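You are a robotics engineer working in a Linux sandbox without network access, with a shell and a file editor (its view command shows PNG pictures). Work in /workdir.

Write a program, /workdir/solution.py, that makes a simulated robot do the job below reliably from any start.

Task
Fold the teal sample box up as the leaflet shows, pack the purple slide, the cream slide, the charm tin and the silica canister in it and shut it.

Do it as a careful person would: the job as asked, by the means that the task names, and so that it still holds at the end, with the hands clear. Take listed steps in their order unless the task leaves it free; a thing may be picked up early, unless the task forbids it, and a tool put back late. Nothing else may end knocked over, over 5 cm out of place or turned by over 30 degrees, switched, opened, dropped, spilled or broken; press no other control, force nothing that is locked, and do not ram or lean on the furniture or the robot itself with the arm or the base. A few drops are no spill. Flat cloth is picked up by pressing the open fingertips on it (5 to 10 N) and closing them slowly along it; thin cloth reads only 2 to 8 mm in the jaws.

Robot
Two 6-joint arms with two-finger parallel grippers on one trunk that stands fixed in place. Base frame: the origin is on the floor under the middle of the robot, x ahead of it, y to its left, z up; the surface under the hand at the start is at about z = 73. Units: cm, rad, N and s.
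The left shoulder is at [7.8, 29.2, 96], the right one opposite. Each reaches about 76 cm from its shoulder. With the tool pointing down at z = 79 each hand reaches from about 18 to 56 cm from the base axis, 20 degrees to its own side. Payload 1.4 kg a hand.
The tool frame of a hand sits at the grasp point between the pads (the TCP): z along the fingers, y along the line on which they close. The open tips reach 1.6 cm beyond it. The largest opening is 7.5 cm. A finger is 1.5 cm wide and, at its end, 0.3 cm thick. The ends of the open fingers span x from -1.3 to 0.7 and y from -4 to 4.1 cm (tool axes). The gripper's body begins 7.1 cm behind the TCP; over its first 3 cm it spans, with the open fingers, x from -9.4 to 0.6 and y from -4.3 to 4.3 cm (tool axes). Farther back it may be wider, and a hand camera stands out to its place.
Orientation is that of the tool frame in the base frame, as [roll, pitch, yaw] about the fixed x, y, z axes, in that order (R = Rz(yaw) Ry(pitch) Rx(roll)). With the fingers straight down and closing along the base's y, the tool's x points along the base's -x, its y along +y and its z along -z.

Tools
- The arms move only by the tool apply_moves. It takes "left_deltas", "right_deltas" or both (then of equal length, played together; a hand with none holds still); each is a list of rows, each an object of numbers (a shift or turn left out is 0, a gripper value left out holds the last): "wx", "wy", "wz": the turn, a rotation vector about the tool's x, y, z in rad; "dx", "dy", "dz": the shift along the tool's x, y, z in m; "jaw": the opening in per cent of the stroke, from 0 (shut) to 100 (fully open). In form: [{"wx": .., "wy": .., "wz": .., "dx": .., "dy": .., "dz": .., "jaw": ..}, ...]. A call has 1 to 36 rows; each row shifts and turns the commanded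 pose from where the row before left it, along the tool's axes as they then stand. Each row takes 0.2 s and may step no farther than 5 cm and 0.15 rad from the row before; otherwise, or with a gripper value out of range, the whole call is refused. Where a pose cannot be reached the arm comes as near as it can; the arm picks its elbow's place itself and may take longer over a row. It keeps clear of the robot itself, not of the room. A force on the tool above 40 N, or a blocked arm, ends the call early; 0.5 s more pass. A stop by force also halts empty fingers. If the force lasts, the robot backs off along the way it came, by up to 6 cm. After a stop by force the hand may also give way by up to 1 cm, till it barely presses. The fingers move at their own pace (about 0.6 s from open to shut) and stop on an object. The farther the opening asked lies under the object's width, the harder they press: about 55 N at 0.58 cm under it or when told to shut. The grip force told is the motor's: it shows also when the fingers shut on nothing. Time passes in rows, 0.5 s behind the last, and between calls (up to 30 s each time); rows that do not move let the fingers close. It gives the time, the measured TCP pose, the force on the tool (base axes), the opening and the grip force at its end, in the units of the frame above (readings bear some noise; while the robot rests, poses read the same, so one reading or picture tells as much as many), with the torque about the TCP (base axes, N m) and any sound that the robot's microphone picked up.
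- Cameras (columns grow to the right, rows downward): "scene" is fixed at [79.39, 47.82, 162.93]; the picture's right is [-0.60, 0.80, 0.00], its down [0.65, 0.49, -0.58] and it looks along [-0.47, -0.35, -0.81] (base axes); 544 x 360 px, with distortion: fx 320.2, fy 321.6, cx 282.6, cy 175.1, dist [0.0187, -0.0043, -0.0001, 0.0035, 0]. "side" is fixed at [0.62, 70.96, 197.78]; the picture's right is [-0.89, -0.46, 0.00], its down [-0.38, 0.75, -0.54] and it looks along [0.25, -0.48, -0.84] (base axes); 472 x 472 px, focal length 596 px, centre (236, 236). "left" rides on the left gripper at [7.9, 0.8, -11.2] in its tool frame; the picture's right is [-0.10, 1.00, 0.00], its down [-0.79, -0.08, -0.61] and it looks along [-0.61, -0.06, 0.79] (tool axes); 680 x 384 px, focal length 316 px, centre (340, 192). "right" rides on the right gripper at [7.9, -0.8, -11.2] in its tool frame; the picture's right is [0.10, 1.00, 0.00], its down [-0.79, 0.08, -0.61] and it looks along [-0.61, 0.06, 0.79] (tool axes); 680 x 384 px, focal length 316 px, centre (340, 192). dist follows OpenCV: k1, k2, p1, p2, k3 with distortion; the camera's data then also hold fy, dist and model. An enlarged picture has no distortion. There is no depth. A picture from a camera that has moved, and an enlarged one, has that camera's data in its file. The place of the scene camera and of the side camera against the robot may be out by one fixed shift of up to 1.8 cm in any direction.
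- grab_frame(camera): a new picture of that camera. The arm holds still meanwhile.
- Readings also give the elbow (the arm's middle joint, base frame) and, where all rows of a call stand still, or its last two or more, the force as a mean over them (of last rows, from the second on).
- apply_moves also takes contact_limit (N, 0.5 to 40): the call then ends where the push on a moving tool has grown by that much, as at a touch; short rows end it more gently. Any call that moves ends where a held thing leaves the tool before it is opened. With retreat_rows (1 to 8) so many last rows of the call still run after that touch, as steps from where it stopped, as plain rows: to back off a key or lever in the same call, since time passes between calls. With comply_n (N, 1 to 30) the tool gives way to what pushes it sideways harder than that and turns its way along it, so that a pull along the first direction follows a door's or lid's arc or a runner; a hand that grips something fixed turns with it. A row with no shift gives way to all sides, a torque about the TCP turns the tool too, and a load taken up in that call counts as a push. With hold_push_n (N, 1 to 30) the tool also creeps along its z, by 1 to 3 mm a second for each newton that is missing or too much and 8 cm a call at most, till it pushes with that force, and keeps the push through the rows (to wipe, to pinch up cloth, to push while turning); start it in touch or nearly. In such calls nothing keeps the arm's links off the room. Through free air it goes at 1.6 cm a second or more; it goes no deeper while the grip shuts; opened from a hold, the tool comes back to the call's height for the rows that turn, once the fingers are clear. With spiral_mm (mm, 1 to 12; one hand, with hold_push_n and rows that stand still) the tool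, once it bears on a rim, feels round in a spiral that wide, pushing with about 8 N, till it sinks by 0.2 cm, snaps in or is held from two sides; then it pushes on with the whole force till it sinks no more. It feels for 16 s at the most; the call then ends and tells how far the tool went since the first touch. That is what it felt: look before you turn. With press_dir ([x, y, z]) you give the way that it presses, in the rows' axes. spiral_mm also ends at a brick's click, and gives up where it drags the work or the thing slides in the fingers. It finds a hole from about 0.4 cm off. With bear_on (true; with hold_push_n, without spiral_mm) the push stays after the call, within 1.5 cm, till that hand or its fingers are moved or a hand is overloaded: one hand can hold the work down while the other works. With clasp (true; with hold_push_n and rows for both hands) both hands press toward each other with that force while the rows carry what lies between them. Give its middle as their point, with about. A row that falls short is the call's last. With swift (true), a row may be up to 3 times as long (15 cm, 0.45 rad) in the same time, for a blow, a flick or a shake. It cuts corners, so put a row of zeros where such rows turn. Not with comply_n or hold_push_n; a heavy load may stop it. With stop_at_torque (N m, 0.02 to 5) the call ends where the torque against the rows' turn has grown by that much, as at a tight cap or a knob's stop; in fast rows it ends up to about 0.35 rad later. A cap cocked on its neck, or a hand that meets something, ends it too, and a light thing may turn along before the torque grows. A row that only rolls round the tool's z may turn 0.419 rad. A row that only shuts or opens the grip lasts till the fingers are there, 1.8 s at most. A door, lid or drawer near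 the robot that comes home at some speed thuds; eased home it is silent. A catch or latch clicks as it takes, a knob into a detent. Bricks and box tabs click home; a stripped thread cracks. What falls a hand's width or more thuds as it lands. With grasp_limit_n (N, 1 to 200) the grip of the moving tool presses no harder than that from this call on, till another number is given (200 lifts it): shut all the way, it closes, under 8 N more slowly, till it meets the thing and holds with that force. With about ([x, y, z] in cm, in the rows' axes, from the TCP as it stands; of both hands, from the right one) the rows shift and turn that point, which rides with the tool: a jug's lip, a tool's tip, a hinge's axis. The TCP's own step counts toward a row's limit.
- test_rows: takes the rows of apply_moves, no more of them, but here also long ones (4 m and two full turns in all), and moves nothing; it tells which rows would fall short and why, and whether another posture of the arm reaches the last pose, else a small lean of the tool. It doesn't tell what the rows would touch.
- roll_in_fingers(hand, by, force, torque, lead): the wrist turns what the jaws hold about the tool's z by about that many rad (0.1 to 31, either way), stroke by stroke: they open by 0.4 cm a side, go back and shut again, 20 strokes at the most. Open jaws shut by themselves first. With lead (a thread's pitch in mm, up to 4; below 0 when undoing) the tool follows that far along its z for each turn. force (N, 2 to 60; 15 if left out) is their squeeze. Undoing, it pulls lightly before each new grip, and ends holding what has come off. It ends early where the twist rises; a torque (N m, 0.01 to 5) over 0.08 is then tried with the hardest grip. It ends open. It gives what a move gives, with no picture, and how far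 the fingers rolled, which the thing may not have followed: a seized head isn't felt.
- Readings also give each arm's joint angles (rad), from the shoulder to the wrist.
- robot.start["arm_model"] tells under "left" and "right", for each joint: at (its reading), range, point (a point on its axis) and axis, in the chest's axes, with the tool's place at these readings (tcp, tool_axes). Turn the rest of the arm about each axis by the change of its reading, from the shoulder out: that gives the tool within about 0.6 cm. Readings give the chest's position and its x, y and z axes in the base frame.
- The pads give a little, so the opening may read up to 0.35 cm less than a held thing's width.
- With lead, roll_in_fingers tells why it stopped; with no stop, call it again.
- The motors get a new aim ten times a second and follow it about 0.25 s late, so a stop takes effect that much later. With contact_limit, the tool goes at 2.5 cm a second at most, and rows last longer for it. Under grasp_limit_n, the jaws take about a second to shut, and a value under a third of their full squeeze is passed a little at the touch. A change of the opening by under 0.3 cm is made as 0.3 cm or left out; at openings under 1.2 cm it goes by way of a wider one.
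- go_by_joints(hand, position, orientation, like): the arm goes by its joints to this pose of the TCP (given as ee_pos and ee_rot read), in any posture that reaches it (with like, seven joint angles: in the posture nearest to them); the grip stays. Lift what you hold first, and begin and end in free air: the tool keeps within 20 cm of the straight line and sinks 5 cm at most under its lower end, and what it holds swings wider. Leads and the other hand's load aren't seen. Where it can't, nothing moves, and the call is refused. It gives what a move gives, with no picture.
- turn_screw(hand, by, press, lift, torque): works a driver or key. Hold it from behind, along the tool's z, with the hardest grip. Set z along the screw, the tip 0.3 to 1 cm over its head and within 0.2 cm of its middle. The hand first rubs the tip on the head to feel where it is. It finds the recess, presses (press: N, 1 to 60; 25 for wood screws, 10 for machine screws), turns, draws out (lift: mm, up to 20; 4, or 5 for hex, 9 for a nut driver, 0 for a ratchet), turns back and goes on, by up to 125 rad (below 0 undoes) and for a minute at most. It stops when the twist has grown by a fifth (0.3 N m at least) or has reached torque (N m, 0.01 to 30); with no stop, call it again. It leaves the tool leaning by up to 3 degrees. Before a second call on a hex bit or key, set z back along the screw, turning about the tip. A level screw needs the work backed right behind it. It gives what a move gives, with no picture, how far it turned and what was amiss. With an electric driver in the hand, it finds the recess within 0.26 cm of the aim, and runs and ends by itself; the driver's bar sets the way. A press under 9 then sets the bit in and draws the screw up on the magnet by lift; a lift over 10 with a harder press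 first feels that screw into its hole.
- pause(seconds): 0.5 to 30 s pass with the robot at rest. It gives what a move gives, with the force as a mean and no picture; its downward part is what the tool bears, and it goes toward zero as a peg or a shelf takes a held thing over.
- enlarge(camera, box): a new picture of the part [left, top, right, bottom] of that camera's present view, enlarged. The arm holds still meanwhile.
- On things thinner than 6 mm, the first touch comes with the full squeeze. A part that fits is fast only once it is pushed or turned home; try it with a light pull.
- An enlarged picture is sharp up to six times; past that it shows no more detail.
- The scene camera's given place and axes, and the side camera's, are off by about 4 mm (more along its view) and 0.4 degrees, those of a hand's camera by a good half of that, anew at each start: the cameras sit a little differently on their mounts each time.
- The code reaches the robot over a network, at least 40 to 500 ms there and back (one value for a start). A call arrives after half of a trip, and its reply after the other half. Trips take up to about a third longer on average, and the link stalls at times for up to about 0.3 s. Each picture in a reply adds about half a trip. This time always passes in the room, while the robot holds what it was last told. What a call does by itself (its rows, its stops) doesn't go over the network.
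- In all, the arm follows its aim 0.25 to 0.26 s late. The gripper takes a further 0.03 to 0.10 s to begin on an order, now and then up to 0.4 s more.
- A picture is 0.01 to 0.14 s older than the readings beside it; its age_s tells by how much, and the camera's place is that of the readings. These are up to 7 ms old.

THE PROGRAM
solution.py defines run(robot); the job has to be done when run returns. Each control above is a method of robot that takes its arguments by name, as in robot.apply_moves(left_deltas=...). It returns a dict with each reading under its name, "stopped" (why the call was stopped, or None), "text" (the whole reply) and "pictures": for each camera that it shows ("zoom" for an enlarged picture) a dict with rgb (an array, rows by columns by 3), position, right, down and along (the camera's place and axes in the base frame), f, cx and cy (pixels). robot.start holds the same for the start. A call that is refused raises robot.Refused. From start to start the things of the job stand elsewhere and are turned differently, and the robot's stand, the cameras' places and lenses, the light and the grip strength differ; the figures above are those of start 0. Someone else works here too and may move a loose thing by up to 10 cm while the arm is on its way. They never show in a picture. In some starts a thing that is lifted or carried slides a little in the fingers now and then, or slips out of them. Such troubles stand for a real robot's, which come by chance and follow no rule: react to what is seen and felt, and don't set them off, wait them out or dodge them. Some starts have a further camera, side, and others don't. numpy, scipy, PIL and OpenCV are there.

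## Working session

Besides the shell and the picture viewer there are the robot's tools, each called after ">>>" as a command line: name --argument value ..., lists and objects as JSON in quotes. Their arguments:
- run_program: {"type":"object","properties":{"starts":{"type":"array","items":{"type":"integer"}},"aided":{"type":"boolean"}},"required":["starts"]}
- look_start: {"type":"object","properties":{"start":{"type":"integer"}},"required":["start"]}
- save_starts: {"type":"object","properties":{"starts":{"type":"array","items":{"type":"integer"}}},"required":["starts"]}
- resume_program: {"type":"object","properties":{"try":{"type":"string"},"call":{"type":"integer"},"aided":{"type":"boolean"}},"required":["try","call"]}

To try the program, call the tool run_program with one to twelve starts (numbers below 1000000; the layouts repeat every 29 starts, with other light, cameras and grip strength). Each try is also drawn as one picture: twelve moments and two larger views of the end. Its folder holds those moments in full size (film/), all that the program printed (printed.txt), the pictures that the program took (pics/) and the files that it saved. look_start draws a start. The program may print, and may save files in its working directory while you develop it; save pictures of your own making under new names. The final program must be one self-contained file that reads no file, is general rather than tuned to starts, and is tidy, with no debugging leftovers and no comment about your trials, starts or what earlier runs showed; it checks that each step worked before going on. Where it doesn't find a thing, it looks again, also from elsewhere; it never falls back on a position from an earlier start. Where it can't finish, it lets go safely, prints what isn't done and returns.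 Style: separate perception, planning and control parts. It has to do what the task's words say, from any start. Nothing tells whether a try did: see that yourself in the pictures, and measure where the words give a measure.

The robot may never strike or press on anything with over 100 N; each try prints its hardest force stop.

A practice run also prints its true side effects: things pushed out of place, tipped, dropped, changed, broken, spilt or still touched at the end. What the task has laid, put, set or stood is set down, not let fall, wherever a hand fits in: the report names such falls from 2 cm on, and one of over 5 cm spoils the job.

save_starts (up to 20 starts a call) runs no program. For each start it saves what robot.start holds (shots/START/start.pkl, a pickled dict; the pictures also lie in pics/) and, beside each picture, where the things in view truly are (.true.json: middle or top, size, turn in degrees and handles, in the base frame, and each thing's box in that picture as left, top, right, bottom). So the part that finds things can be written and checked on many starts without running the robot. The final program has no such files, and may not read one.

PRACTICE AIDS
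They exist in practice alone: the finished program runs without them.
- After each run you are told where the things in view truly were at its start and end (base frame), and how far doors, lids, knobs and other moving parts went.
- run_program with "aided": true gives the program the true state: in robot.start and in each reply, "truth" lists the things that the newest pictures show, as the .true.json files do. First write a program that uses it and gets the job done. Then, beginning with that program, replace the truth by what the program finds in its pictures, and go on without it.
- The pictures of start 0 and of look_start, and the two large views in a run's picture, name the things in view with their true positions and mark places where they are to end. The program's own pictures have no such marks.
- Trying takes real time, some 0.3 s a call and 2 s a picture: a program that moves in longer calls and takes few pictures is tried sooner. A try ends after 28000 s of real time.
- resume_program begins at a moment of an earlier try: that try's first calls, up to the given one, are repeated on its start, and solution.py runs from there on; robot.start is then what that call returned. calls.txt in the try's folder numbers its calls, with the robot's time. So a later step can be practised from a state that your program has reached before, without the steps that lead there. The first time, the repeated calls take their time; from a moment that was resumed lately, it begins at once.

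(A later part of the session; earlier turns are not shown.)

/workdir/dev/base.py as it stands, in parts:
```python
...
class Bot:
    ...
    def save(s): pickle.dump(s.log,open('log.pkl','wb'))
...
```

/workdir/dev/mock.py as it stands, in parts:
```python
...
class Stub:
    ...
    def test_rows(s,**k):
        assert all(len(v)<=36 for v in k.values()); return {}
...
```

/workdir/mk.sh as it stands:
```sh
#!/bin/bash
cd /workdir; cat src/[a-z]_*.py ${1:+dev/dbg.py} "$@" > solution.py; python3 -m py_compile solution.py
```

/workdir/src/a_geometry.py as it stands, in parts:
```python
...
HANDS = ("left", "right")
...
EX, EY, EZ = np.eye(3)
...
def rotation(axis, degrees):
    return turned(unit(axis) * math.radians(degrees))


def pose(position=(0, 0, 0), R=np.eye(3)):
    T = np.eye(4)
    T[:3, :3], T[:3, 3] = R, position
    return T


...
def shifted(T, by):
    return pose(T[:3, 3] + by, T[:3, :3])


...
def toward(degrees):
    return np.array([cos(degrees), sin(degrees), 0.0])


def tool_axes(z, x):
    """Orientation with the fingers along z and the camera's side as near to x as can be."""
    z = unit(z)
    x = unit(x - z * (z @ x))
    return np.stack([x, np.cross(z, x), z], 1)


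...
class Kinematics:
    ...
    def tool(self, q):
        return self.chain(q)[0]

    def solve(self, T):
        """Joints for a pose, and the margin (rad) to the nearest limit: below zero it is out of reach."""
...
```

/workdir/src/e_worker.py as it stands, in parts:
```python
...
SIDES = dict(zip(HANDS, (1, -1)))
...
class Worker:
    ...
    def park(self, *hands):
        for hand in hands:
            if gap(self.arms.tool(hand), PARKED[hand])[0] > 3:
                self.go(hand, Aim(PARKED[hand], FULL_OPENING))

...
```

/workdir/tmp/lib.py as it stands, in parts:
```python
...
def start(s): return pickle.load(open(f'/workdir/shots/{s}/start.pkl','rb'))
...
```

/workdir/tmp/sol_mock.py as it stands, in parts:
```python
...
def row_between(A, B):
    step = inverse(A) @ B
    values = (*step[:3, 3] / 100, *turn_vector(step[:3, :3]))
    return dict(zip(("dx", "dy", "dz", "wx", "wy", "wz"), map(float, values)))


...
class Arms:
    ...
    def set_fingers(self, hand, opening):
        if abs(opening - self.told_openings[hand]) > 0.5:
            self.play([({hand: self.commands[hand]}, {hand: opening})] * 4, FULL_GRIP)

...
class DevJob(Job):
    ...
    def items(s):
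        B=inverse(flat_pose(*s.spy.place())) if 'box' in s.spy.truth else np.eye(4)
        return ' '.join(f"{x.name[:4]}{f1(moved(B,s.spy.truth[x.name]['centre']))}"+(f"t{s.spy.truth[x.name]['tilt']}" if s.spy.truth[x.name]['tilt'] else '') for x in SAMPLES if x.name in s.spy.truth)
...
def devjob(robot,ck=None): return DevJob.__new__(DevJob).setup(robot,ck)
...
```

```bash
cd /workdir && python3 dev/ev.py 102_5 29 71 | cut -c1-170 | grep -v "^[0-9]* LOOK"; echo ------; python3 dev/ev.py 102_5 240 303 | cut -c1-330; grep -B1 -A1 "out of reach" runs/102_start5/log.txt | cut -c1-420 | head -30
```

```text
29 SIGHT purple slide [28.6 23.3 187.5] [29.7 23.4 75.2 -172.0 0.0]
29 SIGHT cream slide [50.3 31.8 209.8] [51.4 31.9 75.2 -149.0 0.0]
29 SIGHT charm tin [52.5 -51.4 0.0] [53.8 -52.2 74.1 -57.0 0.0]
29 SIGHT silica canister [40.6 -44.8 0.0] [41.6 -44.8 74.5 54.0 0.0]
29 CK 0
29 STEP making room
32 SIGHT purple slide [28.5 23.3 187.6] [29.7 23.4 75.2 -172.0 0.0]
35 SIGHT purple slide [28.5 23.3 187.6] [29.7 23.4 75.2 -172.0 0.0]
35 CARRY purple slide [28.5 23.3 187.6] False
38 SIGHT purple slide [31.8 26.8 191.6] [33.2 27.0 75.2 -170.0 0.0]
41 SIGHT purple slide [32.0 26.9 191.5] [33.2 27.0 75.2 -170.0 0.0]
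41 CARRY purple slide [32.0 26.9 191.5] False
44 SIGHT purple slide [31.8 26.7 191.4] [33.2 27.0 75.2 -170.0 0.0]
44 GRASP left m=-0.25 p=[31.6 27.6 74.8] z=[0.03 -0.17 -0.98] x=[0.19 -0.97 0.17]
47 HELD True 3.17
53 SIGHT purple slide [33.2 74.8 -92.0] [34.2 74.7 75.2 -92.0 0.0]
56 SIGHT cream slide [50.3 31.7 210.3] [51.4 31.9 75.2 -149.0 0.0]
60 SIGHT cream slide [50.2 31.8 210.3] [51.4 31.9 75.2 -149.0 0.0]
60 CARRY cream slide [50.2 31.8 210.3] False
63 SIGHT cream slide [50.2 31.8 212.8] [51.4 31.9 75.2 -149.0 0.0]
63 GRASP left m=-0.25 p=[49.2 33.3 74.8] z=[0.09 -0.15 -0.98] x=[-0.53 0.83 -0.17]
66 HELD True 3.14
71 SIGHT cream slide [56.5 35.8 238.1] [57.6 36.0 75.2 -123.0 0.0]
71 CK 1
71 STEP the side walls
71 TRY the side- wall does not stand ('side-',) 1
71 TRY the side- cannot be raised ('side-',) 1
71 TRY the box cannot be slid () 1
71 DRAG [43.0 -2.6 166.4] [36.0 7.0 180.0]
------
241 TRY the back ear+ does not stay in ('back ear+', 'side+') 1
244 test [('right hand would fall short', "row 17, 18 (row 17: the arm would meet the robot's body; short by 0.9 cm and 0.0 rad; another posture of th
245 test [('right hand would fall short', "row 17, 18 (row 17: the arm would meet the robot's body; short by 1.0 cm and 0.0 rad; another posture of th
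246 test [('right hand would fall short', "row 17, 18 (row 17: the arm would meet the robot's body; short by 0.9 cm and 0.0 rad; another posture of th
247 BEGIN left m=0.00 p=[0.2 -5.3 1.9] z=[-0.27 0.42 -0.87] x=[0.47 -0.73 -0.50]
250 BEGIN right m=-1.64 p=[14.9 11.6 2.8] z=[-0.23 -0.44 -0.87] x=[0.66 -0.72 0.19]
253 None "right hand out of reach, approached as far as the arm can: row 8 (row 8: the ar
253 STOPPED out of reach
255 None "right hand out of reach, approached as far as the arm can: row 5 (row 5: the ar
263 LOOK right 0.88 n201 err[-1.0 -0.2 -0.5] s+85/88 be+93/-18
268 TRY the back ear+ does not stay in ('back ear+', 'side+') 2
268 TRY the box cannot be slid () 1
268 DRAG [38.9 9.2 -178.7] [43.0 7.0 -180.0]
271 BEGIN left m=0.00 p=[0.3 -17.0 1.9] z=[0.17 -0.00 -0.98] x=[0.98 -0.02 0.17]
274 BEGIN right m=0.00 p=[0.3 22.0 1.9] z=[0.17 -0.00 -0.98] x=[0.98 -0.02 0.17]
287 BEGIN left m=0.00 p=[0.1 -4.9 1.9] z=[0.13 0.22 -0.97] x=[0.49 0.83 0.26]
290 BEGIN right m=-1.25 p=[15.2 11.6 2.7] z=[-0.07 -0.59 -0.81] x=[0.69 -0.61 0.38]
294 None "right hand out of reach, approached as far as the arm can: row 8 (row 8: the ar
294 STOPPED out of reach
296 None "right hand out of reach, approached as far as the arm can: row 1 (row 1: the ar
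297 None "right hand out of reach, approached as far as the arm can: row 1 (row 1: the ar
302 test [('right hand would fall short', "row 1, 2, 3, 4, 5, 6, 7, 8, 9, 10, 11, 12, 13, 14, 15 (row 1: the arm would meet the robot's body; short by
303 None "right hand out of reach, approached as far as the arm can: row 1 (row 1: the ar
252 LOOK right 0.79 n100 err[-1.1 -0.1 -0.0] 
253 apply_moves ['right_deltas'] None ["right hand out of reach, approached as far as the arm can: row 8 (row 8: the arm would meet the robot's body; short by 0.6 cm and 0.0 rad)"] [42.5 7.4 177.0] s+=89 s-=87 fe+=94 fe-=-16 be+=-18 be-=-16?
      l gap 9.1 16d F[-1.6 -1.4 23.6] w5.98 | r gap 13.5 1d F[-0.7 0.0 1.8] w0.0
253 ## STOPPED out of reach
254 apply_moves ['right_deltas'] None [] [42.5 7.4 177.0] s+=89 s-=87 fe+=94 fe-=-16 be+=-18 be-=-16?
      l gap 0.0 0d F[-2.2 -0.7 23.1] w5.98 | r gap 0.2 0d F[0.4 -0.3 0.6] w1.22
255 apply_moves ['right_deltas'] None ["right hand out of reach, approached as far as the arm can: row 5 (row 5: the arm would meet the robot's body; short by 0.8 cm and 0.0 rad)"] [42.5 7.4 177.0] s+=89 s-=87 fe+=94 fe-=-16 be+=-18 be-=-16?
      l gap 0.0 0d F[-1.7 -0.6 22.7] w5.98 | r gap 6.2 1d F[0.6 -0.6 -0.8] w1.22
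--
293 LOOK right 0.82 n112 err[-1.2 -0.1 -0.5] 
294 apply_moves ['right_deltas'] None ["right hand out of reach, approached as far as the arm can: row 8 (row 8: the arm would meet the robot's body; short by 0.3 cm and 0.0 rad)"] [43.1 7.8 -179.0] s+=88 s-=87 fe+=94 fe-=-16 be+=-18 be-=-16?
      l gap 6.5 10d F[-2.0 1.4 21.5] w5.98 | r gap 16.5 2d F[-0.7 -0.3 -0.5] w0.0
294 ## STOPPED out of reach
295 apply_moves ['right_deltas'] None [] [43.1 7.8 -179.0] s+=88 s-=87 fe+=94 fe-=-16 be+=-18 be-=-16?
      l gap 0.0 0d F[-2.0 0.5 20.8] w5.98 | r gap 0.1 0d F[0.1 0.2 -0.4] w1.22
296 apply_moves ['right_deltas'] None ["right hand out of reach, approached as far as the arm can: row 1 (row 1: the arm would meet the robot's body; short by 0.9 cm and 0.0 rad)"] [43.1 7.8 -179.0] s+=88 s-=87 fe+=94 fe-=-16 be+=-18 be-=-16?
      l gap 0.0 0d F[-1.6 0.5 20.3] w5.98 | r gap 10.1 0d F[0.8 0.9 -0.3] w1.22
297 apply_moves ['right_deltas'] None ["right hand out of reach, approached as far as the arm can: row 1 (row 1: the arm would meet the robot's body; short by 3.3 cm and 0.0 rad)"] [43.1 7.8 -179.0] s+=88 s-=87 fe+=94 fe-=-16 be+=-18 be-=-16?
      l gap 0.0 0d F[-3.5 1.3 21.5] w5.98 | r gap 46.7 61d F[-0.3 -0.8 -1.0] w7.49
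--
302 test [('right hand would fall short', "row 1, 2, 3, 4, 5, 6, 7, 8, 9, 10, 11, 12, 13, 14, 15 (row 1: the arm would meet the robot's body; short by 10.0 cm and 0.0 rad; another posture of th")]
303 apply_moves ['right_deltas'] None ["right hand out of reach, approached as far as the arm can: row 1 (row 1: the arm would meet the robot's body; short by 3.3 cm and 0.0 rad)"] [43.0 8.2 -179.0] s+=88 s-=87? fe+=94 fe-=-16? be+=-17 be-=-16?
      l gap 0.3 1d F[-1.6 -0.1 -1.0] w7.49 | r gap 46.7 61d F[0.1 0.4 -0.9] w7.49
--
      l gap 0.0 0d F[-1.1 -0.6 -0.4] w7.49 | r gap 0.1 0d F[0.5 0.2 -0.1] w7.49
307 apply_moves ['right_deltas'] None ["right hand out of reach, approached as far as the arm can: row 1 (row 1: the arm would meet the robot's body; short by 1.0 cm and 0.0 rad)"] [43.0 8.2 -179.0] s+=88 s-=87? fe+=94 fe-=-16? be+=-17 be-=-16?
      l gap 0.0 0d F[-0.4 -1.5 0.1] w7.49 | r gap 10.0 0d F[-0.4 0.6 -0.1] w7.49
308 apply_moves ['right_deltas'] None ["right hand out of reach, approached as far as the arm can: row 1 (row 1: the arm would meet the robot's body; short by 3.4 cm and 0.0 rad)"] [43.0 8.2 -179.0] s+=88 s-=87? fe+=94 fe-=-16? be+=-17 be-=-16?
      l gap 0.0 0d F[-1.4 -0.7 -0.2] w7.49 | r gap 46.7 61d F[0.0 -0.6 -0.7] w7.49
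```

```bash
cd /workdir && ls runs/102_start5/film runs/102_start5/pics | head -40; ls runs/102_start5/ck_*; tail -5 runs/102_start5/calls.txt; sed -n 420,776p src/c_planning.py
```

```text
runs/102_start5/film:
00_0s.png
01_32s.png
02_62s.png
03_95s.png
04_128s.png
05_165s.png
06_233s.png
07_307s.png
08_399s.png
09_556s.png
10_690s.png
11_827s.png

runs/102_start5/pics:
000_left.json
000_left.png
000_right.json
000_right.png
000_scene.json
000_scene.png
000_side.json
000_side.png
003_left.json
003_left.png
006_left.json
006_left.png
009_left.json
009_left.png
011_left.json
011_left.png
014_left.json
014_left.png
017_left.json
017_left.png
020_left.json
020_left.png
022_right.json
022_right.png
025_right.json
runs/102_start5/ck_0.pkl
runs/102_start5/ck_1.pkl
runs/102_start5/ck_2.pkl
runs/102_start5/ck_c136_1.pkl
runs/102_start5/ck_c160_1.pkl
runs/102_start5/ck_c194_1.pkl
runs/102_start5/ck_c219_2.pkl
runs/102_start5/ck_c241_2.pkl
runs/102_start5/ck_c268_2.pkl
runs/102_start5/ck_c71_1.pkl
runs/102_start5/ck_c83_1.pkl
304 822.9 s apply_moves
305 823.7 s apply_moves
306 825.1 s apply_moves
307 826.0 s apply_moves
308 826.8 s apply_moves
        def aim(angle, **more):
            return touching(box.folded({side: angle}), side, R, (np.sign(PANELS[side].hinge[0]) * 14.8, along), 80, **more)

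        ready = aim(box.angles[side] - 5, off=1)
        aims = [raised(ready, 4), ready, aim(90, pace=0.7), aim(101, pace=0.7, wait=1), aim(75, off=0.5, pace=0.5)]
        yield Stroke(hand, aims + [raised(aims[-1], 4)], (side, *children(side)),
                     merit=tilt / 100 - abs(lean) / 200)


FRONT = ("front", "top", "inner")


def rolling_strokes(box):
    """Raises the front wall, rolls the inner wall over the ears and pinches both till the tabs are home."""
    point, axis, out, up = box.fold_axes("front")
    first = np.array([box.angles[name] for name in FRONT])
    free_edge, inset = -14.225 - panel_width("inner"), 1.5
    for hand, along, lean, flip in itertools.product(HANDS, (-1, 0, 1), (-15, 0, 15), (1, -1)):
        upright = leaning(up, out, axis, lean, flip)
        leading = -np.sign(upright[:, 1] @ out)

        def aim(angles, tilt, push=0.0, pull=0.0, opening=None, aside=np.zeros(3), **more):
            """The leading finger meets the inner wall near its free edge; the other backs the front wall."""
            shape = box.folded(dict(zip(FRONT, angles)))
            R, slope = rotation(axis, -tilt) @ upright, sum(angles)
            target = shape.point(-along, free_edge + inset, 0, "inner")
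            if slope < 108 - tilt:
                edge = shape.point(-along, free_edge + 0.2, 0, "inner")
                down = -up * cos(tilt - 18) - out * sin(tilt - 18)
                target = edge + down * min(inset, (edge[2] - TABLE - 0.3) / cos(tilt - 18))
            if opening is None:
                opening = (shape.point(0, -13, 0, "front") - target) @ out / cos(tilt)
            at = np.array([lowest_corner(R), leading * (opening / 2 + 0.3 * (slope < 180 - tilt)), FINGER_TIP])
            force = push * shape.direction(EZ, "inner") * (1 if slope < 185 else EZ) - pull * out
            return Aim(tool_pose(target + aside, R, at), opening, shape, force, at, **more)

        ready = aim(first, 42, opening=0, aside=2 * out)
        aims = [raised(ready, 4), ready]
        aims += [aim((front, first[1] + 6 * share, first[2] + 6 * share), 42, 1.2 * share, opening=0)
                 for front, share in zip(np.linspace(first[0], 93, 5), np.linspace(0, 1, 5))]
        aims += [aim((93, 22, 12), 35, 2.5, 0.5, 0), aim((93, 38, 13), 28, 2.5, 0.5, 2),
                 aim((93, 54, 13), 20, 2.6, 0.7, 5), aim((93, 70, 13), 14, 2.8, 1, 6.2)]
        aims += [aim((91, 80, inner), tilt, 5, 1.5, pace=0.6, feel=True) for inner, tilt in ((18, 10), (30, 6), (45, 3))]
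        shut = box.folded(dict.fromkeys(FRONT, 90))

        def astride(height, opening, press=0, **more):
            at = np.array([lowest_corner(upright), -leading * opening / 2, FINGER_TIP])
            target = box.point(-along, -HALF_WIDTH - CARD / 2, CARD + height)
            return Aim(tool_pose(target, upright, at), opening, shut, -press * up, at * (1, 0, 1), **more)

        aims += [astride(1.5, 3.9, 7, pace=0.6), astride(0, 3.6, 9, pace=0.6, wait=1), astride(0.3, 3.6, wait=1),
                 replace(astride(0.3, 0.9, wait=8, grip=25), opening=0), astride(0.3, 1.0, wait=1)]
        aims += [replace(aims[-1], opening=3.5, wait=3)]
        aims += [raised(aims[-1], 7)]
        yield Stroke(hand, aims, (*FRONT, "base"), merit=-abs(lean) / 100 - abs(along) / 30)


def seating_strokes(box, along):
    """Pinches the rolled front wall and wipes it down till its tabs click into the floor."""
    point, axis, out, up = box.fold_axes("front")
    for hand, lean, flip in itertools.product(HANDS, (-15, 0, 15), (1, -1)):
        R = leaning(up, out, axis, lean, flip)

        def aim(height, opening, press=0, **more):
            return Aim(tool_pose(box.point(along, -7.3, height), R, TIP), opening, box, -press * EZ, TIP, **more)

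        aims = [aim(11, 3.2), aim(2.5, 3.2, wait=1), aim(2.5, 0, wait=8, grip=18)]
        aims += [aim(2.3, 0, press, wait=2, grip=18, pace=0.6) for press in (8, 16, 20, 24, 28)]
        aims += [aim(2, 0, wait=2, grip=18), aim(2, 2.8, wait=3), aim(11, 2.8)]
        yield Stroke(hand, aims, (*FRONT, "base"), merit=-abs(lean) / 40)


def pressing_strokes(box, y, first, press, touches):
    """Presses what stands `first` high at this y down to the rim."""
    for hand, bearing, lean, flip in itertools.product(HANDS, (90, 270), (0, 15), (1, -1)):
        across = box.direction(toward(bearing))
        R = tool_axes(across * sin(lean) - EZ * cos(lean), flip * across)
        tip = TIP + EX * lowest_corner(R) * (lean > 0)

        def aim(height, press=0, **more):
            return Aim(tool_pose(box.point(0, y, height), R, tip), 2, box, -press * EZ, tip, **more)

        aims = [aim(first + 5), aim(first + 0.8), aim(RIM + 0.1, press / 3, pace=0.5, wait=1),
                aim(RIM, press, pace=0.5, wait=3), aim(RIM + 0.4, pace=0.5, wait=1), aim(first + 2, pace=0.5), aim(first + 5)]
        yield Stroke(hand, aims, touches, merit=-lean / 60)


def holding_strokes(box, hand, spots, press=20):
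    """Pins the box down with both fingertips."""
    for (x, y), bearing, lean, flip in itertools.product(spots, range(0, 360, 30), (15, 30), (1, -1)):
        R = tool_axes(-EZ * cos(lean) - toward(bearing) * sin(lean), flip * toward(bearing))
        tip = np.array([lowest_corner(R), 0, FINGER_TIP])

        def aim(height, press=0, **more):
            return Aim(tool_pose(box.point(x, y, CARD + height), R, tip), 6, box, -press * EZ, tip, **more)

        yield Stroke(hand, [aim(8), aim(0.8, pace=2), aim(0, press / 3, pace=0.6), aim(0, press, wait=1)],
                     ("base", "front", "back", "lid"))


def dragging_strokes(box, hand, spots, goal):
    """One hand's part in sliding the box to a goal: a fingertip presses on it and pulls along."""
    course = [box.at(place) for place in places_between(place_of(box.place), goal)]
    for (x, y), bearing, lean, flip in itertools.product(spots, range(0, 360, 30), (10, 25), (1, -1)):
        R = tool_axes(-EZ * cos(lean) - toward(bearing) * sin(lean), flip * toward(bearing))
        tip, track = np.array([lowest_corner(R), 0, FINGER_TIP]), [shape.point(x, y, CARD) for shape in course]
        way = track[-1] - track[0]
        pull = 0.4 * way / max(np.linalg.norm(way), 2)

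        def aim(i, height=0.0, push=np.zeros(3), **more):
            return Aim(tool_pose(track[i] + height * EZ, R, tip), 0, course[i], push, tip, **more)

        aims = [aim(0, 7), aim(0, 0.8, pace=2), aim(0, 0, -10 * EZ, pace=0.7, wait=1)]
        aims += [aim(i, 0, 10 * (pull - EZ)) for i in range(1, len(course))]
        aims += [aim(-1, 0, 6 * (pull - EZ), wait=2), aim(-1, 0, -2 * EZ, wait=2), aim(-1, 1.5, pace=0.6), aim(-1, 7, pace=2)]
        yield Stroke(hand, aims, ("base", *FRONT, "back", "lid"), merit=-abs(x) / 30)


def places_between(start, goal):
    return np.linspace(start, [*goal[:2], start[2] + wrapped(goal[2] - start[2])], 5)


LID = ("back", "lid", "flap", "wing+", "wing-")


def on_lid(box, R, along, back, lid, **more):
    """The aim at which the shut fingers hold the lid at these angles.

    A lid that is bent already is met at its hinge till the back wall stands, or its wings would land on the ears.
    """
    spot = along, 15 if lid > 25 and back < 90 else np.interp(back + lid, (30, 80, 140), (25.2, 23, 19.5))
    return touching(box.folded({"back": back, "lid": lid}), "lid", R, spot, -20, **more)


def lid_pushes(box, R, along, *ends):
    """Aims that get behind the lid and push it upright and on to these angles; R has the fingers upright."""
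    def aim(back, lid, **more):
        tilt = np.interp(back + lid, (20, 120), (52, 44))
        return on_lid(box, rotation(box.crease("back")[1], -tilt) @ R, along, back, lid, **more)

    first = box.angles["back"], box.angles["lid"]
    ready = aim(*first, off=2.5, pace=2)
    ready = replace(ready, push=np.zeros(3))
    behind = replace(ready, pose=shifted(ready.pose, 5 * box.direction(EY)))
    course = [*np.linspace(first, (89.5, max(first[1], 14)), 6), *((90, max(first[1], lid)) for lid in ends)]
    return [raised(behind, 11), behind, ready] + [aim(*angles, pace=1.3) for angles in course]


def raising_strokes(box):
    """Hoists the lid by its flap till the fingers can get behind it, then pushes the back wall upright."""
    point, axis, out, up = box.fold_axes("back")
    first = np.array([box.angles[name] for name in ("back", "lid", "flap")])
    for hand, along, lean, flip in itertools.product(HANDS, (-4, 0, 4), (-30, -15, 0, 15, 30), (1, -1)):
        upright = leaning(up, out, axis, lean, flip)

        def on_flap(angles, opening, lift=0.0, back=0.0, **more):
            shape = box.folded(dict(zip(("back", "lid", "flap"), angles)))
            R = rotation(axis, min(sum(angles), 90) - 90) @ upright
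            return Aim(tool_pose(shape.point(along, 30.3 + back, CARD / 2, "flap"), R, TIP), opening, shape,
                       lift * shape.direction(EZ, "lid"), **more)

        taken, top, rest = first + (0, 0, 12), np.array([60, 4, 32]), np.array([25, 2, first[2]])
        aims = [on_flap(taken, 3.2, back=8), on_flap(taken, 3.2, back=3, pace=2), on_flap(taken, 3.2),
                on_flap(taken, 0, wait=6, grip=10)]
        aims += [on_flap(angles, 0, 1, grip=10, pace=1.5) for angles in np.linspace(taken, top, 7)[1:]]
        aims += [on_flap(angles, 0, grip=10, pace=1.5) for angles in np.linspace(top, rest, 4)[1:]]
        aims += [on_flap(rest, 3.2, wait=3), on_flap(rest, 3.2, back=4.5, pace=2)]
        pushes = lid_pushes(aims[-1].box, upright, along, 18)
        aims += pushes + [replace(aim, push=aim.push / 2, pace=2) for aim in pushes[-3:2:-1]]
        aims += [replace(aims[-1], pose=shifted(aims[-1].pose, 4 * out), push=np.zeros(3))]
        yield Stroke(hand, aims + [raised(aims[-1], 8)], LID, merit=-abs(lean) / 100 - abs(along) / 30)


def shutting_strokes(box):
    """Pushes back wall and lid over from behind till the lid begins to come down."""
    point, axis, out, up = box.fold_axes("back")
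    for hand, along, lean, flip in itertools.product(HANDS, (-4, 0, 4), (-30, -15, 0, 15, 30), (1, -1)):
        aims = lid_pushes(box, leaning(up, out, axis, lean, flip), along, 32, 45, 57)
        yield Stroke(hand, aims, LID, merit=-abs(lean) / 100 - abs(along) / 30)


def before_box(box):
    """Orientations that lean out over the front wall with the camera toward the lid, and their merits."""
    for tilt, bearing in itertools.product((30, 38), (-30, -15, 0, 15, 30)):
        inward = rotation(EZ, bearing) @ box.direction(EY)
        yield tool_axes(inward * sin(tilt) - EZ * cos(tilt), inward), -abs(bearing) / 100 - (tilt - 30) / 50


def rim_holding_strokes(box, hand, press=12):
    """Pins the box down by the outer edge of its front wall, with the end of the shut fingers."""
    for along, (R, merit) in itertools.product((-4, 0, 4), before_box(box)):
        def aim(height, press=0, out=0, **more):
            at = TIP - 0.4 * EX
            return Aim(tool_pose(box.point(along, -HALF_WIDTH - out, RIM + height), R, at), 0, box, -press * EZ, at, **more)

        yield Stroke(hand, [aim(3, out=5), aim(1.2, pace=2), aim(0, press / 3, pace=0.6), aim(0, press, wait=1)],
                     (*FRONT, "base"), merit - abs(along) / 20)


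def tucking_strokes(box, hand):
    """Straddles the lid's front corner: one finger bends the springy flap in, the other brings the lid down."""
    point, axis, out, up = box.fold_axes("front")
    lid, flap = box.angles["lid"], box.angles["flap"]
    for along, lean, flip in itertools.product((-3, 0, 3), (-30, -15, 0, 15, 30), (1, -1)):
        upright = leaning(up, out, axis, lean, flip)

        def aim(lid, angle, press, share=1.0, free=0.0, **more):
            """The front fingertip slides up the flap as the lid sinks, so that it stays above the rim."""
            shape = box.folded({"back": 89, "lid": lid, "flap": angle})
            lever = np.interp(lid, (62, 80, 84), (3.8, 2.1, 1.0))
            opening = max(lever + 2, 5) + free
            outer = shape.point(along, 27.87 + lever, -free, "flap")
            x, y, z = moved(inverse(shape.frames["lid"]), outer)
            inner = shape.point(along, y - math.sqrt(opening ** 2 - z ** 2), 0, "lid")
            R = rotation(axis, -math.degrees(math.asin((inner - outer) @ up / opening))) @ upright
            at = np.array([lowest_corner(R), np.sign(R[:, 1] @ out) * opening / 2, FINGER_TIP])
            push = share * crease_moment("flap", angle, flap) / 3.8 * shape.direction(EZ, "flap") + press * shape.direction(EZ, "lid")
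            return Aim(tool_pose(outer, R, at), opening, shape, push, at, pace=0.6, **more)

        ready, held = aim(lid, flap, 0), (max(lid, 52), flap + 6)
        aims = [raised(ready, 5), raised(ready, 1.2), aim(*held, 0.3, wait=1)]
        aims += [aim(*angles, 0.3) for angles in np.linspace(held, (59, 106), 6)[1:]]
        aims += [aim(64, 105, 1), aim(70, 103, 2), aim(76, 101, 2.5), aim(81, 99, 3, wait=1), aim(82, 96, 3, 0.5),
                 aim(84, 92, 3, 0, wait=2), aim(84, 90, 3, 0, 2, wait=2)]
        yield Stroke(hand, aims + [raised(aims[-1], 1.5, pace=0.5), raised(aims[-1], 7)], (*LID, *FRONT),
                     -abs(lean) / 100 - abs(along) / 20)


def backing_aims(box, pushing, tucking):
    """For the hand that has pushed the lid: aims to go behind the back wall, and to back it against a tuck."""
    R, along = pushing.pose[:3, :3], moved(inverse(box.place), pushing.pose[:3, 3])[0]

    def behind(force, off=0.0, **more):
        aim = touching(box.folded({"back": 89}), "back", R, (along, HALF_WIDTH + 4.9), 80, off, **more)
        return replace(aim, push=force * box.direction(-EY))

    leaving = replace(on_lid(box, R, along, 90, 54, off=2), push=np.zeros(3))
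    forces = [aim.push @ box.direction(EY) for aim in tucking]
    return ([leaving, raised(behind(0, 1.5), 3), behind(0, 1.5), behind(0.5, pace=0.6, wait=1)],
            [behind(max(force, 0), 0.5 * (aim.box.angles["lid"] > 82.5)) for force, aim in zip(forces, tucking)])


# ======================================================================================================
# Planning: where the box and the samples go, and how a sample is carried
# ======================================================================================================

SAMPLE_GRIP = 20


def stations(box, table):
    """Where the box can be worked on, from near to far.

    There it lies square to the robot with its lid to one side, well on the table and clear of what stands on it.
    """
    yaw = 180 * round(place_of(box.place)[2] / 180)
    y = -7 * cos(yaw)
    edge = 41 - table.inset(np.array([41, y, TABLE]))
    places = np.array([(x, y, yaw) for x in np.arange(max(36, edge + 6), max(43.5, edge + 14.5))])
    standing = cKDTree(table.obstacles[:, :2])
    rooms = np.array([standing.query(box.at(place).cloud()[:, :2])[0].min() for place in places])
    return places[rooms >= min(1.5, rooms.max())]


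def work_zone(box, places):
    """Gives how far a sample lies beyond what the blank sweeps on its way, and beyond what the hands need round it."""
    swept = np.vstack([box.at(place).cloud()[::4] for place in places_between(place_of(box.place), places.mean(0))])
    before = lifted(list(itertools.product((-3, 0, 3), (-22, -25, -28))), 0)
    worked = np.vstack([np.vstack([box.at(place).cloud()[::4], moved(flat_pose(*place), before)]) for place in places[::3]])
    return lambda sample: min(sample.room(swept) - 1.5, sample.room(worked) - 4.5)


def resting_places(belief, sample, table, others, room):
    """Free places on the table at which a sample is easy to take up again, and their merits."""
    spots = table.free[(table.free[:, :2] % 3 == 0).all(1) & (table.free[:, 0] > 26)]
    reach = np.linalg.norm(spots[:, :2] - belief.arms[HANDS[int(sample.place[1] < 0)]].foot[:2], axis=1)
    travel = np.linalg.norm(spots[:, :2] - sample.place[:2], axis=1)
    places = []
    near = (reach < 58) & (travel > 3.5)
    for spot, merit in zip(spots[near], (-np.maximum(reach - 45, 0) / 12 - travel / 60)[near]):
        for yaw in range(0, 360, 30 if sample.is_slide else 360):
            there = sample.at((*spot[:2], yaw))
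            apart = min(there.room(others) - 2.5, table.inset(there.spine()).min() - sample.radius - 2.5)
            if apart > 0:
                places.append((merit + comfort(apart, 3) / 2 + 2 * comfort(room(there), 2), there.place))
    return sorted(places, key=lambda item: -item[0])[:60]


def slot_places(box, sample, others):
    """Free places in the box, as near to the sample's own as can be, and their merits."""
    near, places = -np.sign(box.direction(EX)[0]), []
    for dx, dy in sorted(itertools.product(range(-16, 6), range(-8, 9)), key=np.linalg.norm):
        spot = box.point(near * (sample.slot[0] + dx), sample.slot[1] + dy)
        for yaw in (90, 270) if sample.is_slide else (0,):
            there = sample.at((*spot[:2], place_of(box.place)[2] + yaw))
            if is_packed(box, there, 0.5) and there.room(others) > 0.4 - 0.5 * sample.is_slide:
                places.append((comfort(there.room(others), 1.2) - math.hypot(dx, dy) / 2, there.place))
        if len(places) >= 8:
            break
    return places


def is_packed(box, sample, spare=0.0):
    """Whether a sample lies in the box, clear by so much of where wings and flap come down."""
    x, y, _ = moved(inverse(box.place), sample.spine()).T
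    return min(10.1 - abs(x).max(), y.min() + 5.8, 7.6 - y.max()) > sample.radius + spare


def leaves_room(box, sample):
    """Whether a slide keeps to its own half of the box."""
    return not sample.is_slide or abs(moved(inverse(box.place), sample.spine())[:, 1] - sample.slot[1]).max() < 1.8


def holds(sample, exact):
    """Where to take a sample: the lowest point of the fingertips, the line that they close on, and a merit.

    A slide that is taken askew may turn in the fingers, so that will not do where it has to be set down exactly.
    """
    if not sample.is_slide:
        return [((0, 0, height), bearing, -height / 2) for bearing in range(0, 180, 15) for height in (0.1, 0.9, 1.6)
                if height < sample.parts[0][:, 2].max() - 1]
    askew = [((0, y, 0.1), bearing, -1.8 - abs(bearing) / 30) for y in (-4.4, 4.0) for bearing in (-32, -16, 16, 32)]
    square = [((0, y, 0.1), 0, merit) for y, merit in ((-1.2, 0), (1.4, -0.1), (-2.8, -0.8), (-4.4, -1.8), (4.0, -1.8))]
    return square + ([] if exact else askew + [((x, 1.3, 1.8), 90, -2.3) for x in (1.5, -1.5)])


def grasping_strokes(box, sample, exact):
    frame = flat_pose(*sample.place)
    tilts = [0, *(way * tilt for tilt in (10, 20, 30, 36, 42, 47, 51, 55) for way in (1, -1))]
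    for hand, (spot, bearing, merit), tilt, flip in itertools.product(HANDS, holds(sample, exact), tilts, (1, -1)):
        closing = frame[:3, :3] @ toward(bearing)
        R = rotation(closing, tilt) @ tool_axes(-EZ, flip * np.cross(closing, EZ))
        pad, corner = np.array([-0.45, 0, FINGER_TIP - 0.8]), np.array([lowest_corner(R), 0, FINGER_TIP])
        T = tool_pose(moved(frame, spot) + EZ * (R @ (pad - corner))[2], R, pad)
        down = Aim(T, FULL_OPENING - 0.3, box, -2 * EZ * (spot[2] < 0.5), corner, wait=1)
        shut = replace(down, opening=0, grip=SAMPLE_GRIP, wait=8)
        aims = [raised(down, 7), raised(down, 2), down, shut, raised(shut, 1.5, pace=0.5), raised(shut, 5, pace=1.5)]
        yield Stroke(hand, aims, ("base",), merit - abs(tilt) / 40)


def setting_strokes(box, sample, grasp, places, width):
    """Sets down what a grasp holds, as it stood, and lets go."""
    held = grasp.aims[2]
    for (merit, place), turn in itertools.product(places, range(0, 360, 360 if sample.is_slide else 15)):
        T = flat_pose(*place + (0, 0, turn)) @ inverse(flat_pose(*sample.place)) @ held.pose
        down = Aim(T, 0, box, -1.5 * EZ, held.at, pace=0.4, wait=2, grip=SAMPLE_GRIP)
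        free = replace(down, opening=width + 1.1, push=held.push / 2, wait=4)
        aims = [raised(down, 9), raised(down, 1.2, pace=1.2), down, free, raised(free, 3, pace=0.6), raised(free, 9, pace=1.5)]
        yield Stroke(grasp.hand, aims, ("base",), merit)


def best_carriages(belief, box, sample, places, obstacles, exact):
    """Pairs of a grasp and a setting down, best first."""
    pairs = []
    for grasp in ranked(belief, grasping_strokes(box, sample, exact), obstacles, 24):
        settings = setting_strokes(box, sample, grasp, places, 2 * sample.radius - sample.is_slide * 0.7)
        pairs += [(grasp, setting) for setting in ranked(belief, settings, obstacles, 6)[:2]]
    return sorted(pairs, key=lambda pair: -pair[0].merit - pair[1].merit)
```

```bash
cd /workdir && python3 - <<'E'
from PIL import Image
a=Image.open('runs/102_start5/film/11_827s.png'); print(a.size)
b=Image.open('runs/102_start5/pics/000_side.png'); c=Image.open('runs/102_start5/pics/000_scene.png')
W=Image.new('RGB',(a.width+b.width,max(a.height,b.height)+c.height)); W.paste(a,(0,0)); W.paste(b,(a.width,0)); W.paste(c,(0,max(a.height,b.height))); W.save('tmp/a.png')
E
sed -n 230,413p src/a_geometry.py
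```

```text
(640, 400)
        return box

    def point(self, x, y, z=0.0, on="base"):
        return moved(self.frames[on], (x, y, z))

    def direction(self, v, on="base"):
        return self.frames[on][:3, :3] @ v

    def crease(self, name):
        """A point on a crease and its axis."""
        panel = PANELS[name]
        return self.point(*panel.hinge, CARD / 2, panel.parent), self.direction((*panel.axis, 0), panel.parent)

    def fold_axes(self, name):
        """A point on a crease, its axis, the way the unfolded panel points, and the parent's inner normal."""
        point, axis = self.crease(name)
        up = self.direction(EZ, PANELS[name].parent)
        return point, axis, np.cross(up, axis), up

    def cloud(self, without=()):
        return np.vstack([moved(self.frames[name], SURFACES[name]) for name in PANELS if name not in without])


# ======================================================================================================
# Geometry: the samples, each made of convex parts. A slide's toe points along its y.
# ======================================================================================================

def sole(*stations):
    """A piece of a slide's sole, from its (y, left edge, right edge) at some stations."""
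    return np.array([(x, y, z) for y, *edges in stations for x in edges for z in (0.2, 1.5)])


def disc(radius, z):
    return np.array([(radius * cos(angle), radius * sin(angle), z) for angle in range(0, 360, 20)])


SLIDE = [sole((-6.7, -0.4, 0.4), (-6.3, -1.35, 1.3), (-5.5, -1.8, 1.8), (-4.2, -1.95, 1.9), (-2, -1.85, 1.95)),
         sole((-2, -1.85, 1.95), (0, -2.0, 2.15), (2, -2.35, 2.55)),
         sole((2, -2.35, 2.55), (4.2, -2.3, 2.5), (5.5, -1.9, 2.0), (6.3, -1.3, 1.2), (6.7, -0.2, 0.2)),
         np.array([(half * cos(angle), y, 1.5 + rise * sin(angle))
                   for y, half, rise in ((-1.15, 2.2, 2.8), (3.7, 2.5, 1.1)) for angle in range(0, 181, 30)])]
TIN, CANISTER = ([np.vstack([disc(radius, 0), disc(radius, height)])] for radius, height in ((1.75, 2.2), (1.2, 3.0)))


@dataclass
class Sample:
    name: str
    parts: list
    radius: float  # round its spine
    slot: tuple  # its place in the box: toward the robot, and toward the lid
    place: np.ndarray = None  # x, y, yaw

    @property
    def is_slide(self):
        return self.parts is SLIDE

    def at(self, place):
        return replace(self, place=np.array(place, float))

    def spine(self):
        return moved(flat_pose(*self.place), np.outer(np.linspace(-4.3, 4.3, 5) * self.is_slide, EY))

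    def room(self, points):
        """Its least distance from points, seen from above."""
        return np.linalg.norm(self.spine()[:, None, :2] - points[:, :2], axis=-1).min(initial=99) - self.radius

    def distance(self, sample):
        return np.linalg.norm(self.place[:2] - sample.place[:2])

    def cloud(self):
        points = np.vstack(self.parts)
        return moved(flat_pose(*self.place), np.vstack([points, points * (0.5, 0.8, 1)]))


SAMPLES = [Sample("purple slide", SLIDE, 2.4, (-2.3, -2.1)), Sample("cream slide", SLIDE, 2.4, (-2.3, 4.0)),
           Sample("charm tin", TIN, 1.75, (7.3, -2.0)), Sample("silica canister", CANISTER, 1.2, (7.5, 3.0))]


# ======================================================================================================
# Geometry: the arms
# ======================================================================================================

FINGER_TIP = 1.6
FULL_OPENING = 7.5
MOTOR_GIVE = 1 / np.array([80, 80, 80, 10, 10, 10])  # rad per N m, seen in the readings
LINK_GIVE = np.radians([0, 0.05, 0.1, 0.6, 0.6, 0.3])  # rad per N m, hidden from the readings


def about(axis, angles):
    """Rotation matrices about the x, y or z axis (0, 1, 2) for an array of angles (rad)."""
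    R = np.zeros(np.shape(angles) + (3, 3))
    i, j = (axis + 1) % 3, (axis + 2) % 3
    R[..., axis, axis] = 1
    R[..., i, i] = R[..., j, j] = np.cos(angles)
    R[..., j, i] = np.sin(angles)
    R[..., i, j] = -np.sin(angles)
    return R


class Kinematics:
    """An arm in closed form: a swivel, three pitch joints in one plane, a wrist yaw and a roll.

    Joint values count from the stretched, level arm. All methods take arrays of joints or poses too.
    """

    def __init__(self, start, hand):
        model = start["arm_model"][hand]
        used = [i for i, (low, high) in enumerate(model["range"]) if high > low]
        chest = pose(start["chest position"], np.array(start["chest axes"]).T)
        points = moved(chest, np.array(model["point"])[used])
        axes = unit(np.array(model["axis"])[used] @ chest[:3, :3].T)
        tool = chest @ pose(model["tcp"], Rotation.from_matrix(np.array(model["tool_axes"]).T).as_matrix())

        wrist = points[5] + axes[5] * ((points[4] - points[5]) @ axes[5])
        self.foot = points[0] * (1, 1, 0)
        swivel = math.radians(heading(wrist - self.foot))
        plane = (np.array([*points[1:4], wrist]) - self.foot) @ about(2, swivel)
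        self.shoulder = plane[0] * (1, 0, 1)
        links = np.diff(plane, axis=0)
        self.lengths = np.hypot(links[:, 0], links[:, 2])
        pitches = np.arctan2(-links[:, 2], links[:, 0])
        R = about(2, swivel) @ about(1, pitches[2])
        fingers = tool[:3, 2] @ R
        yaw = math.atan2(fingers[1], fingers[0])
        self.flange = inverse(pose(wrist, R @ about(2, yaw))) @ tool

        joints = np.array([swivel, *np.diff(pitches, prepend=0), yaw, 0])
        signs = np.sign((self.chain(joints)[2] * axes).sum(1))
        travel = np.array(model["range"])[used] - np.array(model["at"])[used, None]
        self.low, self.high = np.sort(joints[:, None] + signs[:, None] * travel, axis=1).T

    def chain(self, q):
        """The tool's pose, a point on each joint's axis, and the axes."""
        swivel = about(2, q[..., 0])
        points = [self.foot + 0 * swivel[..., 0], self.foot + swivel @ self.shoulder]
        for length, pitch in zip(self.lengths, np.moveaxis(np.cumsum(q[..., 1:4], -1), -1, 0)):
            link = swivel @ about(1, pitch)
            points.append(points[-1] + length * link[..., 0])
        T = np.zeros(q.shape[:-1] + (4, 4))
        T[..., :3, :3] = link @ about(2, q[..., 4]) @ about(0, q[..., 5])
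        T[..., :3, 3], T[..., 3, 3] = points[-1], 1
        axes = [swivel[..., 2], *[swivel[..., 1]] * 3, link[..., 2], T[..., :3, 0]]
        return T @ self.flange, np.stack(points + points[-1:], -2), np.stack(axes, -2)

    def tool(self, q):
        return self.chain(q)[0]

    def solve(self, T):
        """Joints for a pose, and the margin (rad) to the nearest limit: below zero it is out of reach."""
        T = T @ inverse(self.flange)
        wrist = T[..., :3, 3] - self.foot
        swivel = np.arctan2(wrist[..., 1], wrist[..., 0])
        R = about(2, -swivel) @ T[..., :3, :3]
        pitch = np.arctan2(-R[..., 2, 0], R[..., 0, 0])
        yaw = np.arcsin(np.clip(R[..., 1, 0], -1, 1))
        rest = about(2, -yaw) @ about(1, -pitch) @ R
        roll = np.arctan2(rest[..., 2, 1], rest[..., 1, 1])
        upper, fore, hand = self.lengths
        out = np.hypot(wrist[..., 0], wrist[..., 1]) - self.shoulder[0] - hand * np.cos(pitch)
        up = wrist[..., 2] - self.shoulder[2] + hand * np.sin(pitch)
        span = np.hypot(out, up)
        elbow = np.arccos(np.clip((span ** 2 - upper ** 2 - fore ** 2) / (2 * upper * fore), -1, 1))
        shoulder = np.arctan2(-up, out) - np.arctan2(fore * np.sin(elbow), upper + fore * np.cos(elbow))
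        q = np.stack([swivel, shoulder, elbow, pitch - shoulder - elbow, yaw, roll], -1)
        middle = (self.low + self.high) / 2
        q = (q - middle + np.pi) % (2 * np.pi) - np.pi + middle
        margin = np.minimum(q - self.low, self.high - q).min(-1)
        return q, np.minimum(margin, (upper + fore - 0.5 - span) / 8)

    def jacobian(self, q, point):
        """Motion of a point that rides on the tool (3 rows) and turn of the tool (3 rows), per joint."""
        _, points, axes = self.chain(q)
        return np.vstack([np.cross(axes, point - points).T, axes.T])

    def torques(self, q, at, force):
        """Joint torques (N m) of a force at a point given in the tool's frame."""
        T, points, axes = self.chain(q)
        point = (T[..., :3, :3] @ np.asarray(at, float)[..., None])[..., 0] + T[..., :3, 3]
        moments = np.cross(point[..., None, :] - points, np.asarray(force, float)[..., None, :])
        return (moments * axes).sum(-1) / 100

    def sag(self, q):
        """How far the gripper's weight bends the links."""
        return LINK_GIVE * self.torques(q, (-4.4, 0, -10), -9 * EZ)
```

View /workdir/tmp/a.png

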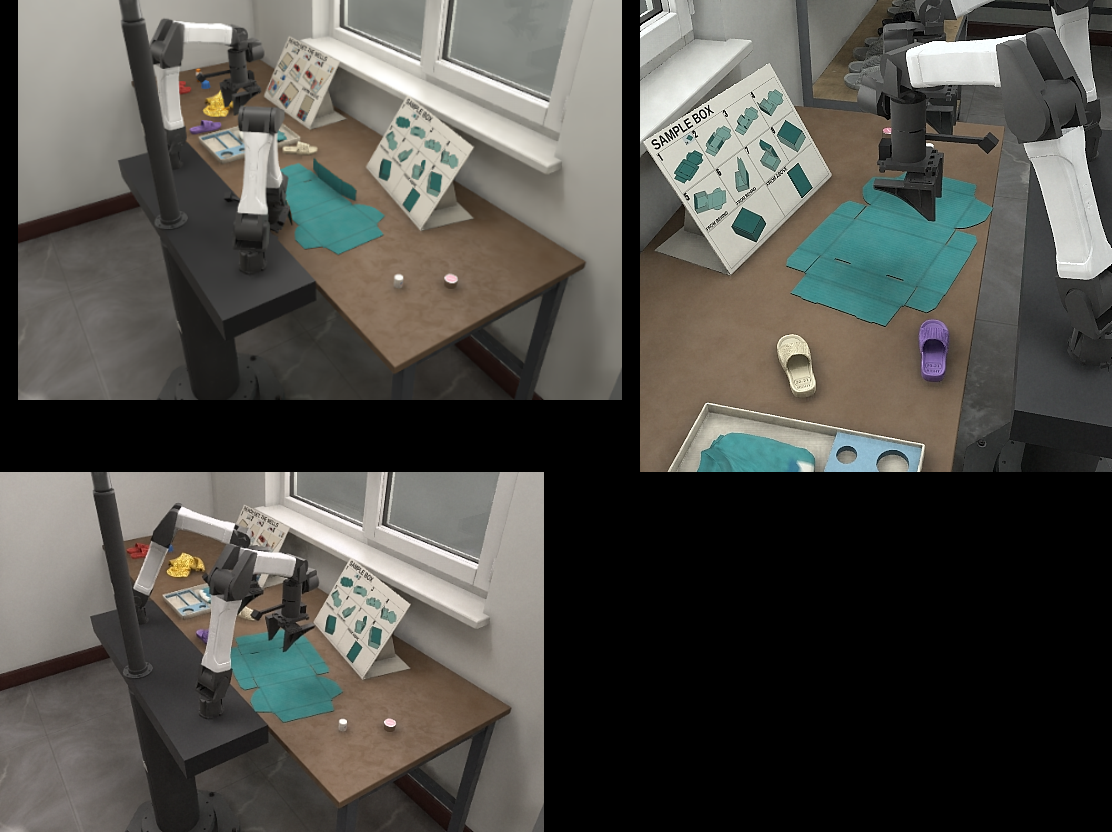

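```bash
cd /workdir && cat > dev/g1.py <<'E'
def run(robot):
    j=devjob(robot); j.park(*HANDS); rng=np.random.default_rng(1); out=[]
    for hand in ('right','left'):
      arm=j.belief.arms[hand]; s=SIDES[hand]
      for w in ((7.5,0,3.5) if hand=='right' else (0,)):
        j.arms.set_fingers(hand,w); n=0
        while n<(170 if w!=3.5 and hand=='right' else 70):
            R=rotation(toward(rng.uniform(0,360)),rng.uniform(0,48))@tool_axes(-EZ,toward(rng.uniform(0,360)))
            y,z=s*rng.uniform(-14,34),rng.choice([75,77,80,84,88,93,100])
            xs=np.arange(38,9,-1.); Ts=np.array([pose((x,y,z),R) for x in xs]); q,m=arm.solve(Ts)
            ok=np.cumprod((m>0.05)&np.r_[True,abs(np.diff(q,axis=0)).max(1)<.4]).sum()
            if ok<15: continue
            q0=arm.solve(j.arms.commands[hand])[0]; way=list(arm.tool(np.linspace(q0,arm.solve(shifted(Ts[0],max(0,95-z)*EZ))[0],12)[1:]))
            if arm.solve(np.array(way))[1].min()<0.03: continue
            poses=[j.arms.commands[hand],*way,Ts[0],Ts[ok-1]]
            try: r=robot.test_rows(**{hand+'_deltas':[row_between(a,b) for a,b in zip(poses,poses[1:])]})
            except robot.Refused as e: continue
            t=[v for k,v in r.items() if 'fall short' in k]; n+=1
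            out.append((hand,w,Ts[0],Ts[ok-1],t[0] if t else None))
        j.arms.set_fingers(hand,7.5)
    pickle.dump((out,{k:v for k,v in robot.start.items() if k!='pictures'}),open('guard.pkl','wb')); print(len(out),sum(o[4] is not None for o in out))
E
./mk.sh dev/g1.py
```

```text
(no output)
```

>>> run_program --starts '[5]' --aided true

```text
start 5: the program ran to its end; ended at 62 s after 488 calls; force stops 0; side effects: none; picture: runs/103_start5/film.png
truly, at the start (base frame, cm): teal sample box middle [44.2, -2.7, 73.1], turned 166.0 degrees; purple slide middle [29.7, 23.4, 75.2], turned -172.0 degrees; teal sample box inside top [44.1, -2.9, 73.3], turned 166.0 degrees; cream slide middle [51.4, 31.9, 75.2], turned -149.0 degrees; charm tin middle [53.8, -52.2, 74.1], turned -57.0 degrees; silica canister middle [41.6, -44.8, 74.5], turned 54.0 degrees; teal sample box right front ear middle [33.4, 10.5, 73.1], turned to -0.0 degrees (shut 90.0, open 0.0); teal sample box lid middle [39.3, -22.8, 73.1], turned to -0.0 degrees (shut 90.0, open 0.0); teal sample box right lid wing middle [27.1, -20.2, 73.1], turned to 0.0 degrees (shut 90.0, open 0.0); teal sample box right side middle [30.9, 0.5, 73.1], turned to 0.0 degrees (shut 90.0, open 0.0); teal sample box back wall middle [41.7, -13.0, 73.1], turned to -0.0 degrees (shut 90.0, open 0.0); teal sample box lid flap middle [37.0, -32.2, 73.1], turned to -0.0 degrees (shut 90.0, open 0.0); teal sample box right back ear middle [28.5, -9.5, 73.1], turned to 0.0 degrees (shut 90.0, open 0.0); teal sample box front wall middle [46.7, 7.6, 73.1], turned to -0.0 degrees (shut 90.0, open 0.0); teal sample box wall top middle [47.5, 10.8, 73.1], turned to -0.0 degrees (shut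 90.0, open 0.0); teal sample box inner wall middle [48.2, 14.0, 73.1], turned to -0.0 degrees (shut 90.0, open 0.0)
truly, at the end (base frame, cm): teal sample box middle [44.2, -2.7, 73.1], turned 166.0 degrees; purple slide middle [29.7, 23.4, 75.2], turned -172.0 degrees; teal sample box inside top [44.1, -2.9, 73.3], turned 166.0 degrees; cream slide middle [51.4, 31.9, 75.2], turned -149.0 degrees; charm tin middle [53.8, -52.2, 74.1], turned -57.0 degrees; silica canister middle [41.6, -44.8, 74.5], turned 54.0 degrees; teal sample box lid flap middle [37.0, -32.2, 73.1], turned to -0.0 degrees (shut 90.0, open 0.0); teal sample box lid middle [39.3, -22.8, 73.1], turned to -0.0 degrees (shut 90.0, open 0.0); teal sample box right lid wing middle [27.1, -20.2, 73.1], turned to 0.0 degrees (shut 90.0, open 0.0); gift tray middle [45.0, 55.0, 74.1], turned -90.0 degrees; teal sample box left lid wing middle [51.3, -26.1, 73.1], turned to 0.0 degrees (shut 90.0, open 0.0); teal sample box back wall middle [41.7, -13.0, 73.1], turned to -0.0 degrees (shut 90.0, open 0.0); teal sample box right front ear middle [33.4, 10.5, 73.1], turned to -0.0 degrees (shut 90.0, open 0.0); teal sample box right back ear middle [28.5, -9.5, 73.1], turned to 0.0 degrees (shut 90.0, open 0.0); folded teal t-shirt middle [51.3, 54.9, 74.4], turned -91.0 degrees; teal sample box inner wall middle [48.2, 14.0, 73.1], turned to -0.0 degrees (shut 90.0, open 0.0)
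truly, parts that move: teal sample box right front ear turns from 90 (shut) to 0 (open) degrees: -0 at the start, -0 to -0 on the way, -0 at the end; teal sample box lid turns from 90 (shut) to 0 (open) degrees: -0 at the start, -0 to -0 on the way, -0 at the end; teal sample box right lid wing turns from 90 (shut) to 0 (open) degrees: 0 at the start, 0 to 0 on the way, 0 at the end; teal sample box right side turns from 90 (shut) to 0 (open) degrees: 0 at the start, 0 to 0 on the way, 0 at the end; teal sample box back wall turns from 90 (shut) to 0 (open) degrees: -0 at the start, -0 to -0 on the way, -0 at the end; teal sample box lid flap turns from 90 (shut) to 0 (open) degrees: -0 at the start, -0 to -0 on the way, -0 at the end; teal sample box right back ear turns from 90 (shut) to 0 (open) degrees: 0 at the start, 0 to 0 on the way, 0 at the end; teal sample box front wall turns from 90 (shut) to 0 (open) degrees: -0 at the start, -0 to -0 on the way, -0 at the end
480 364
```

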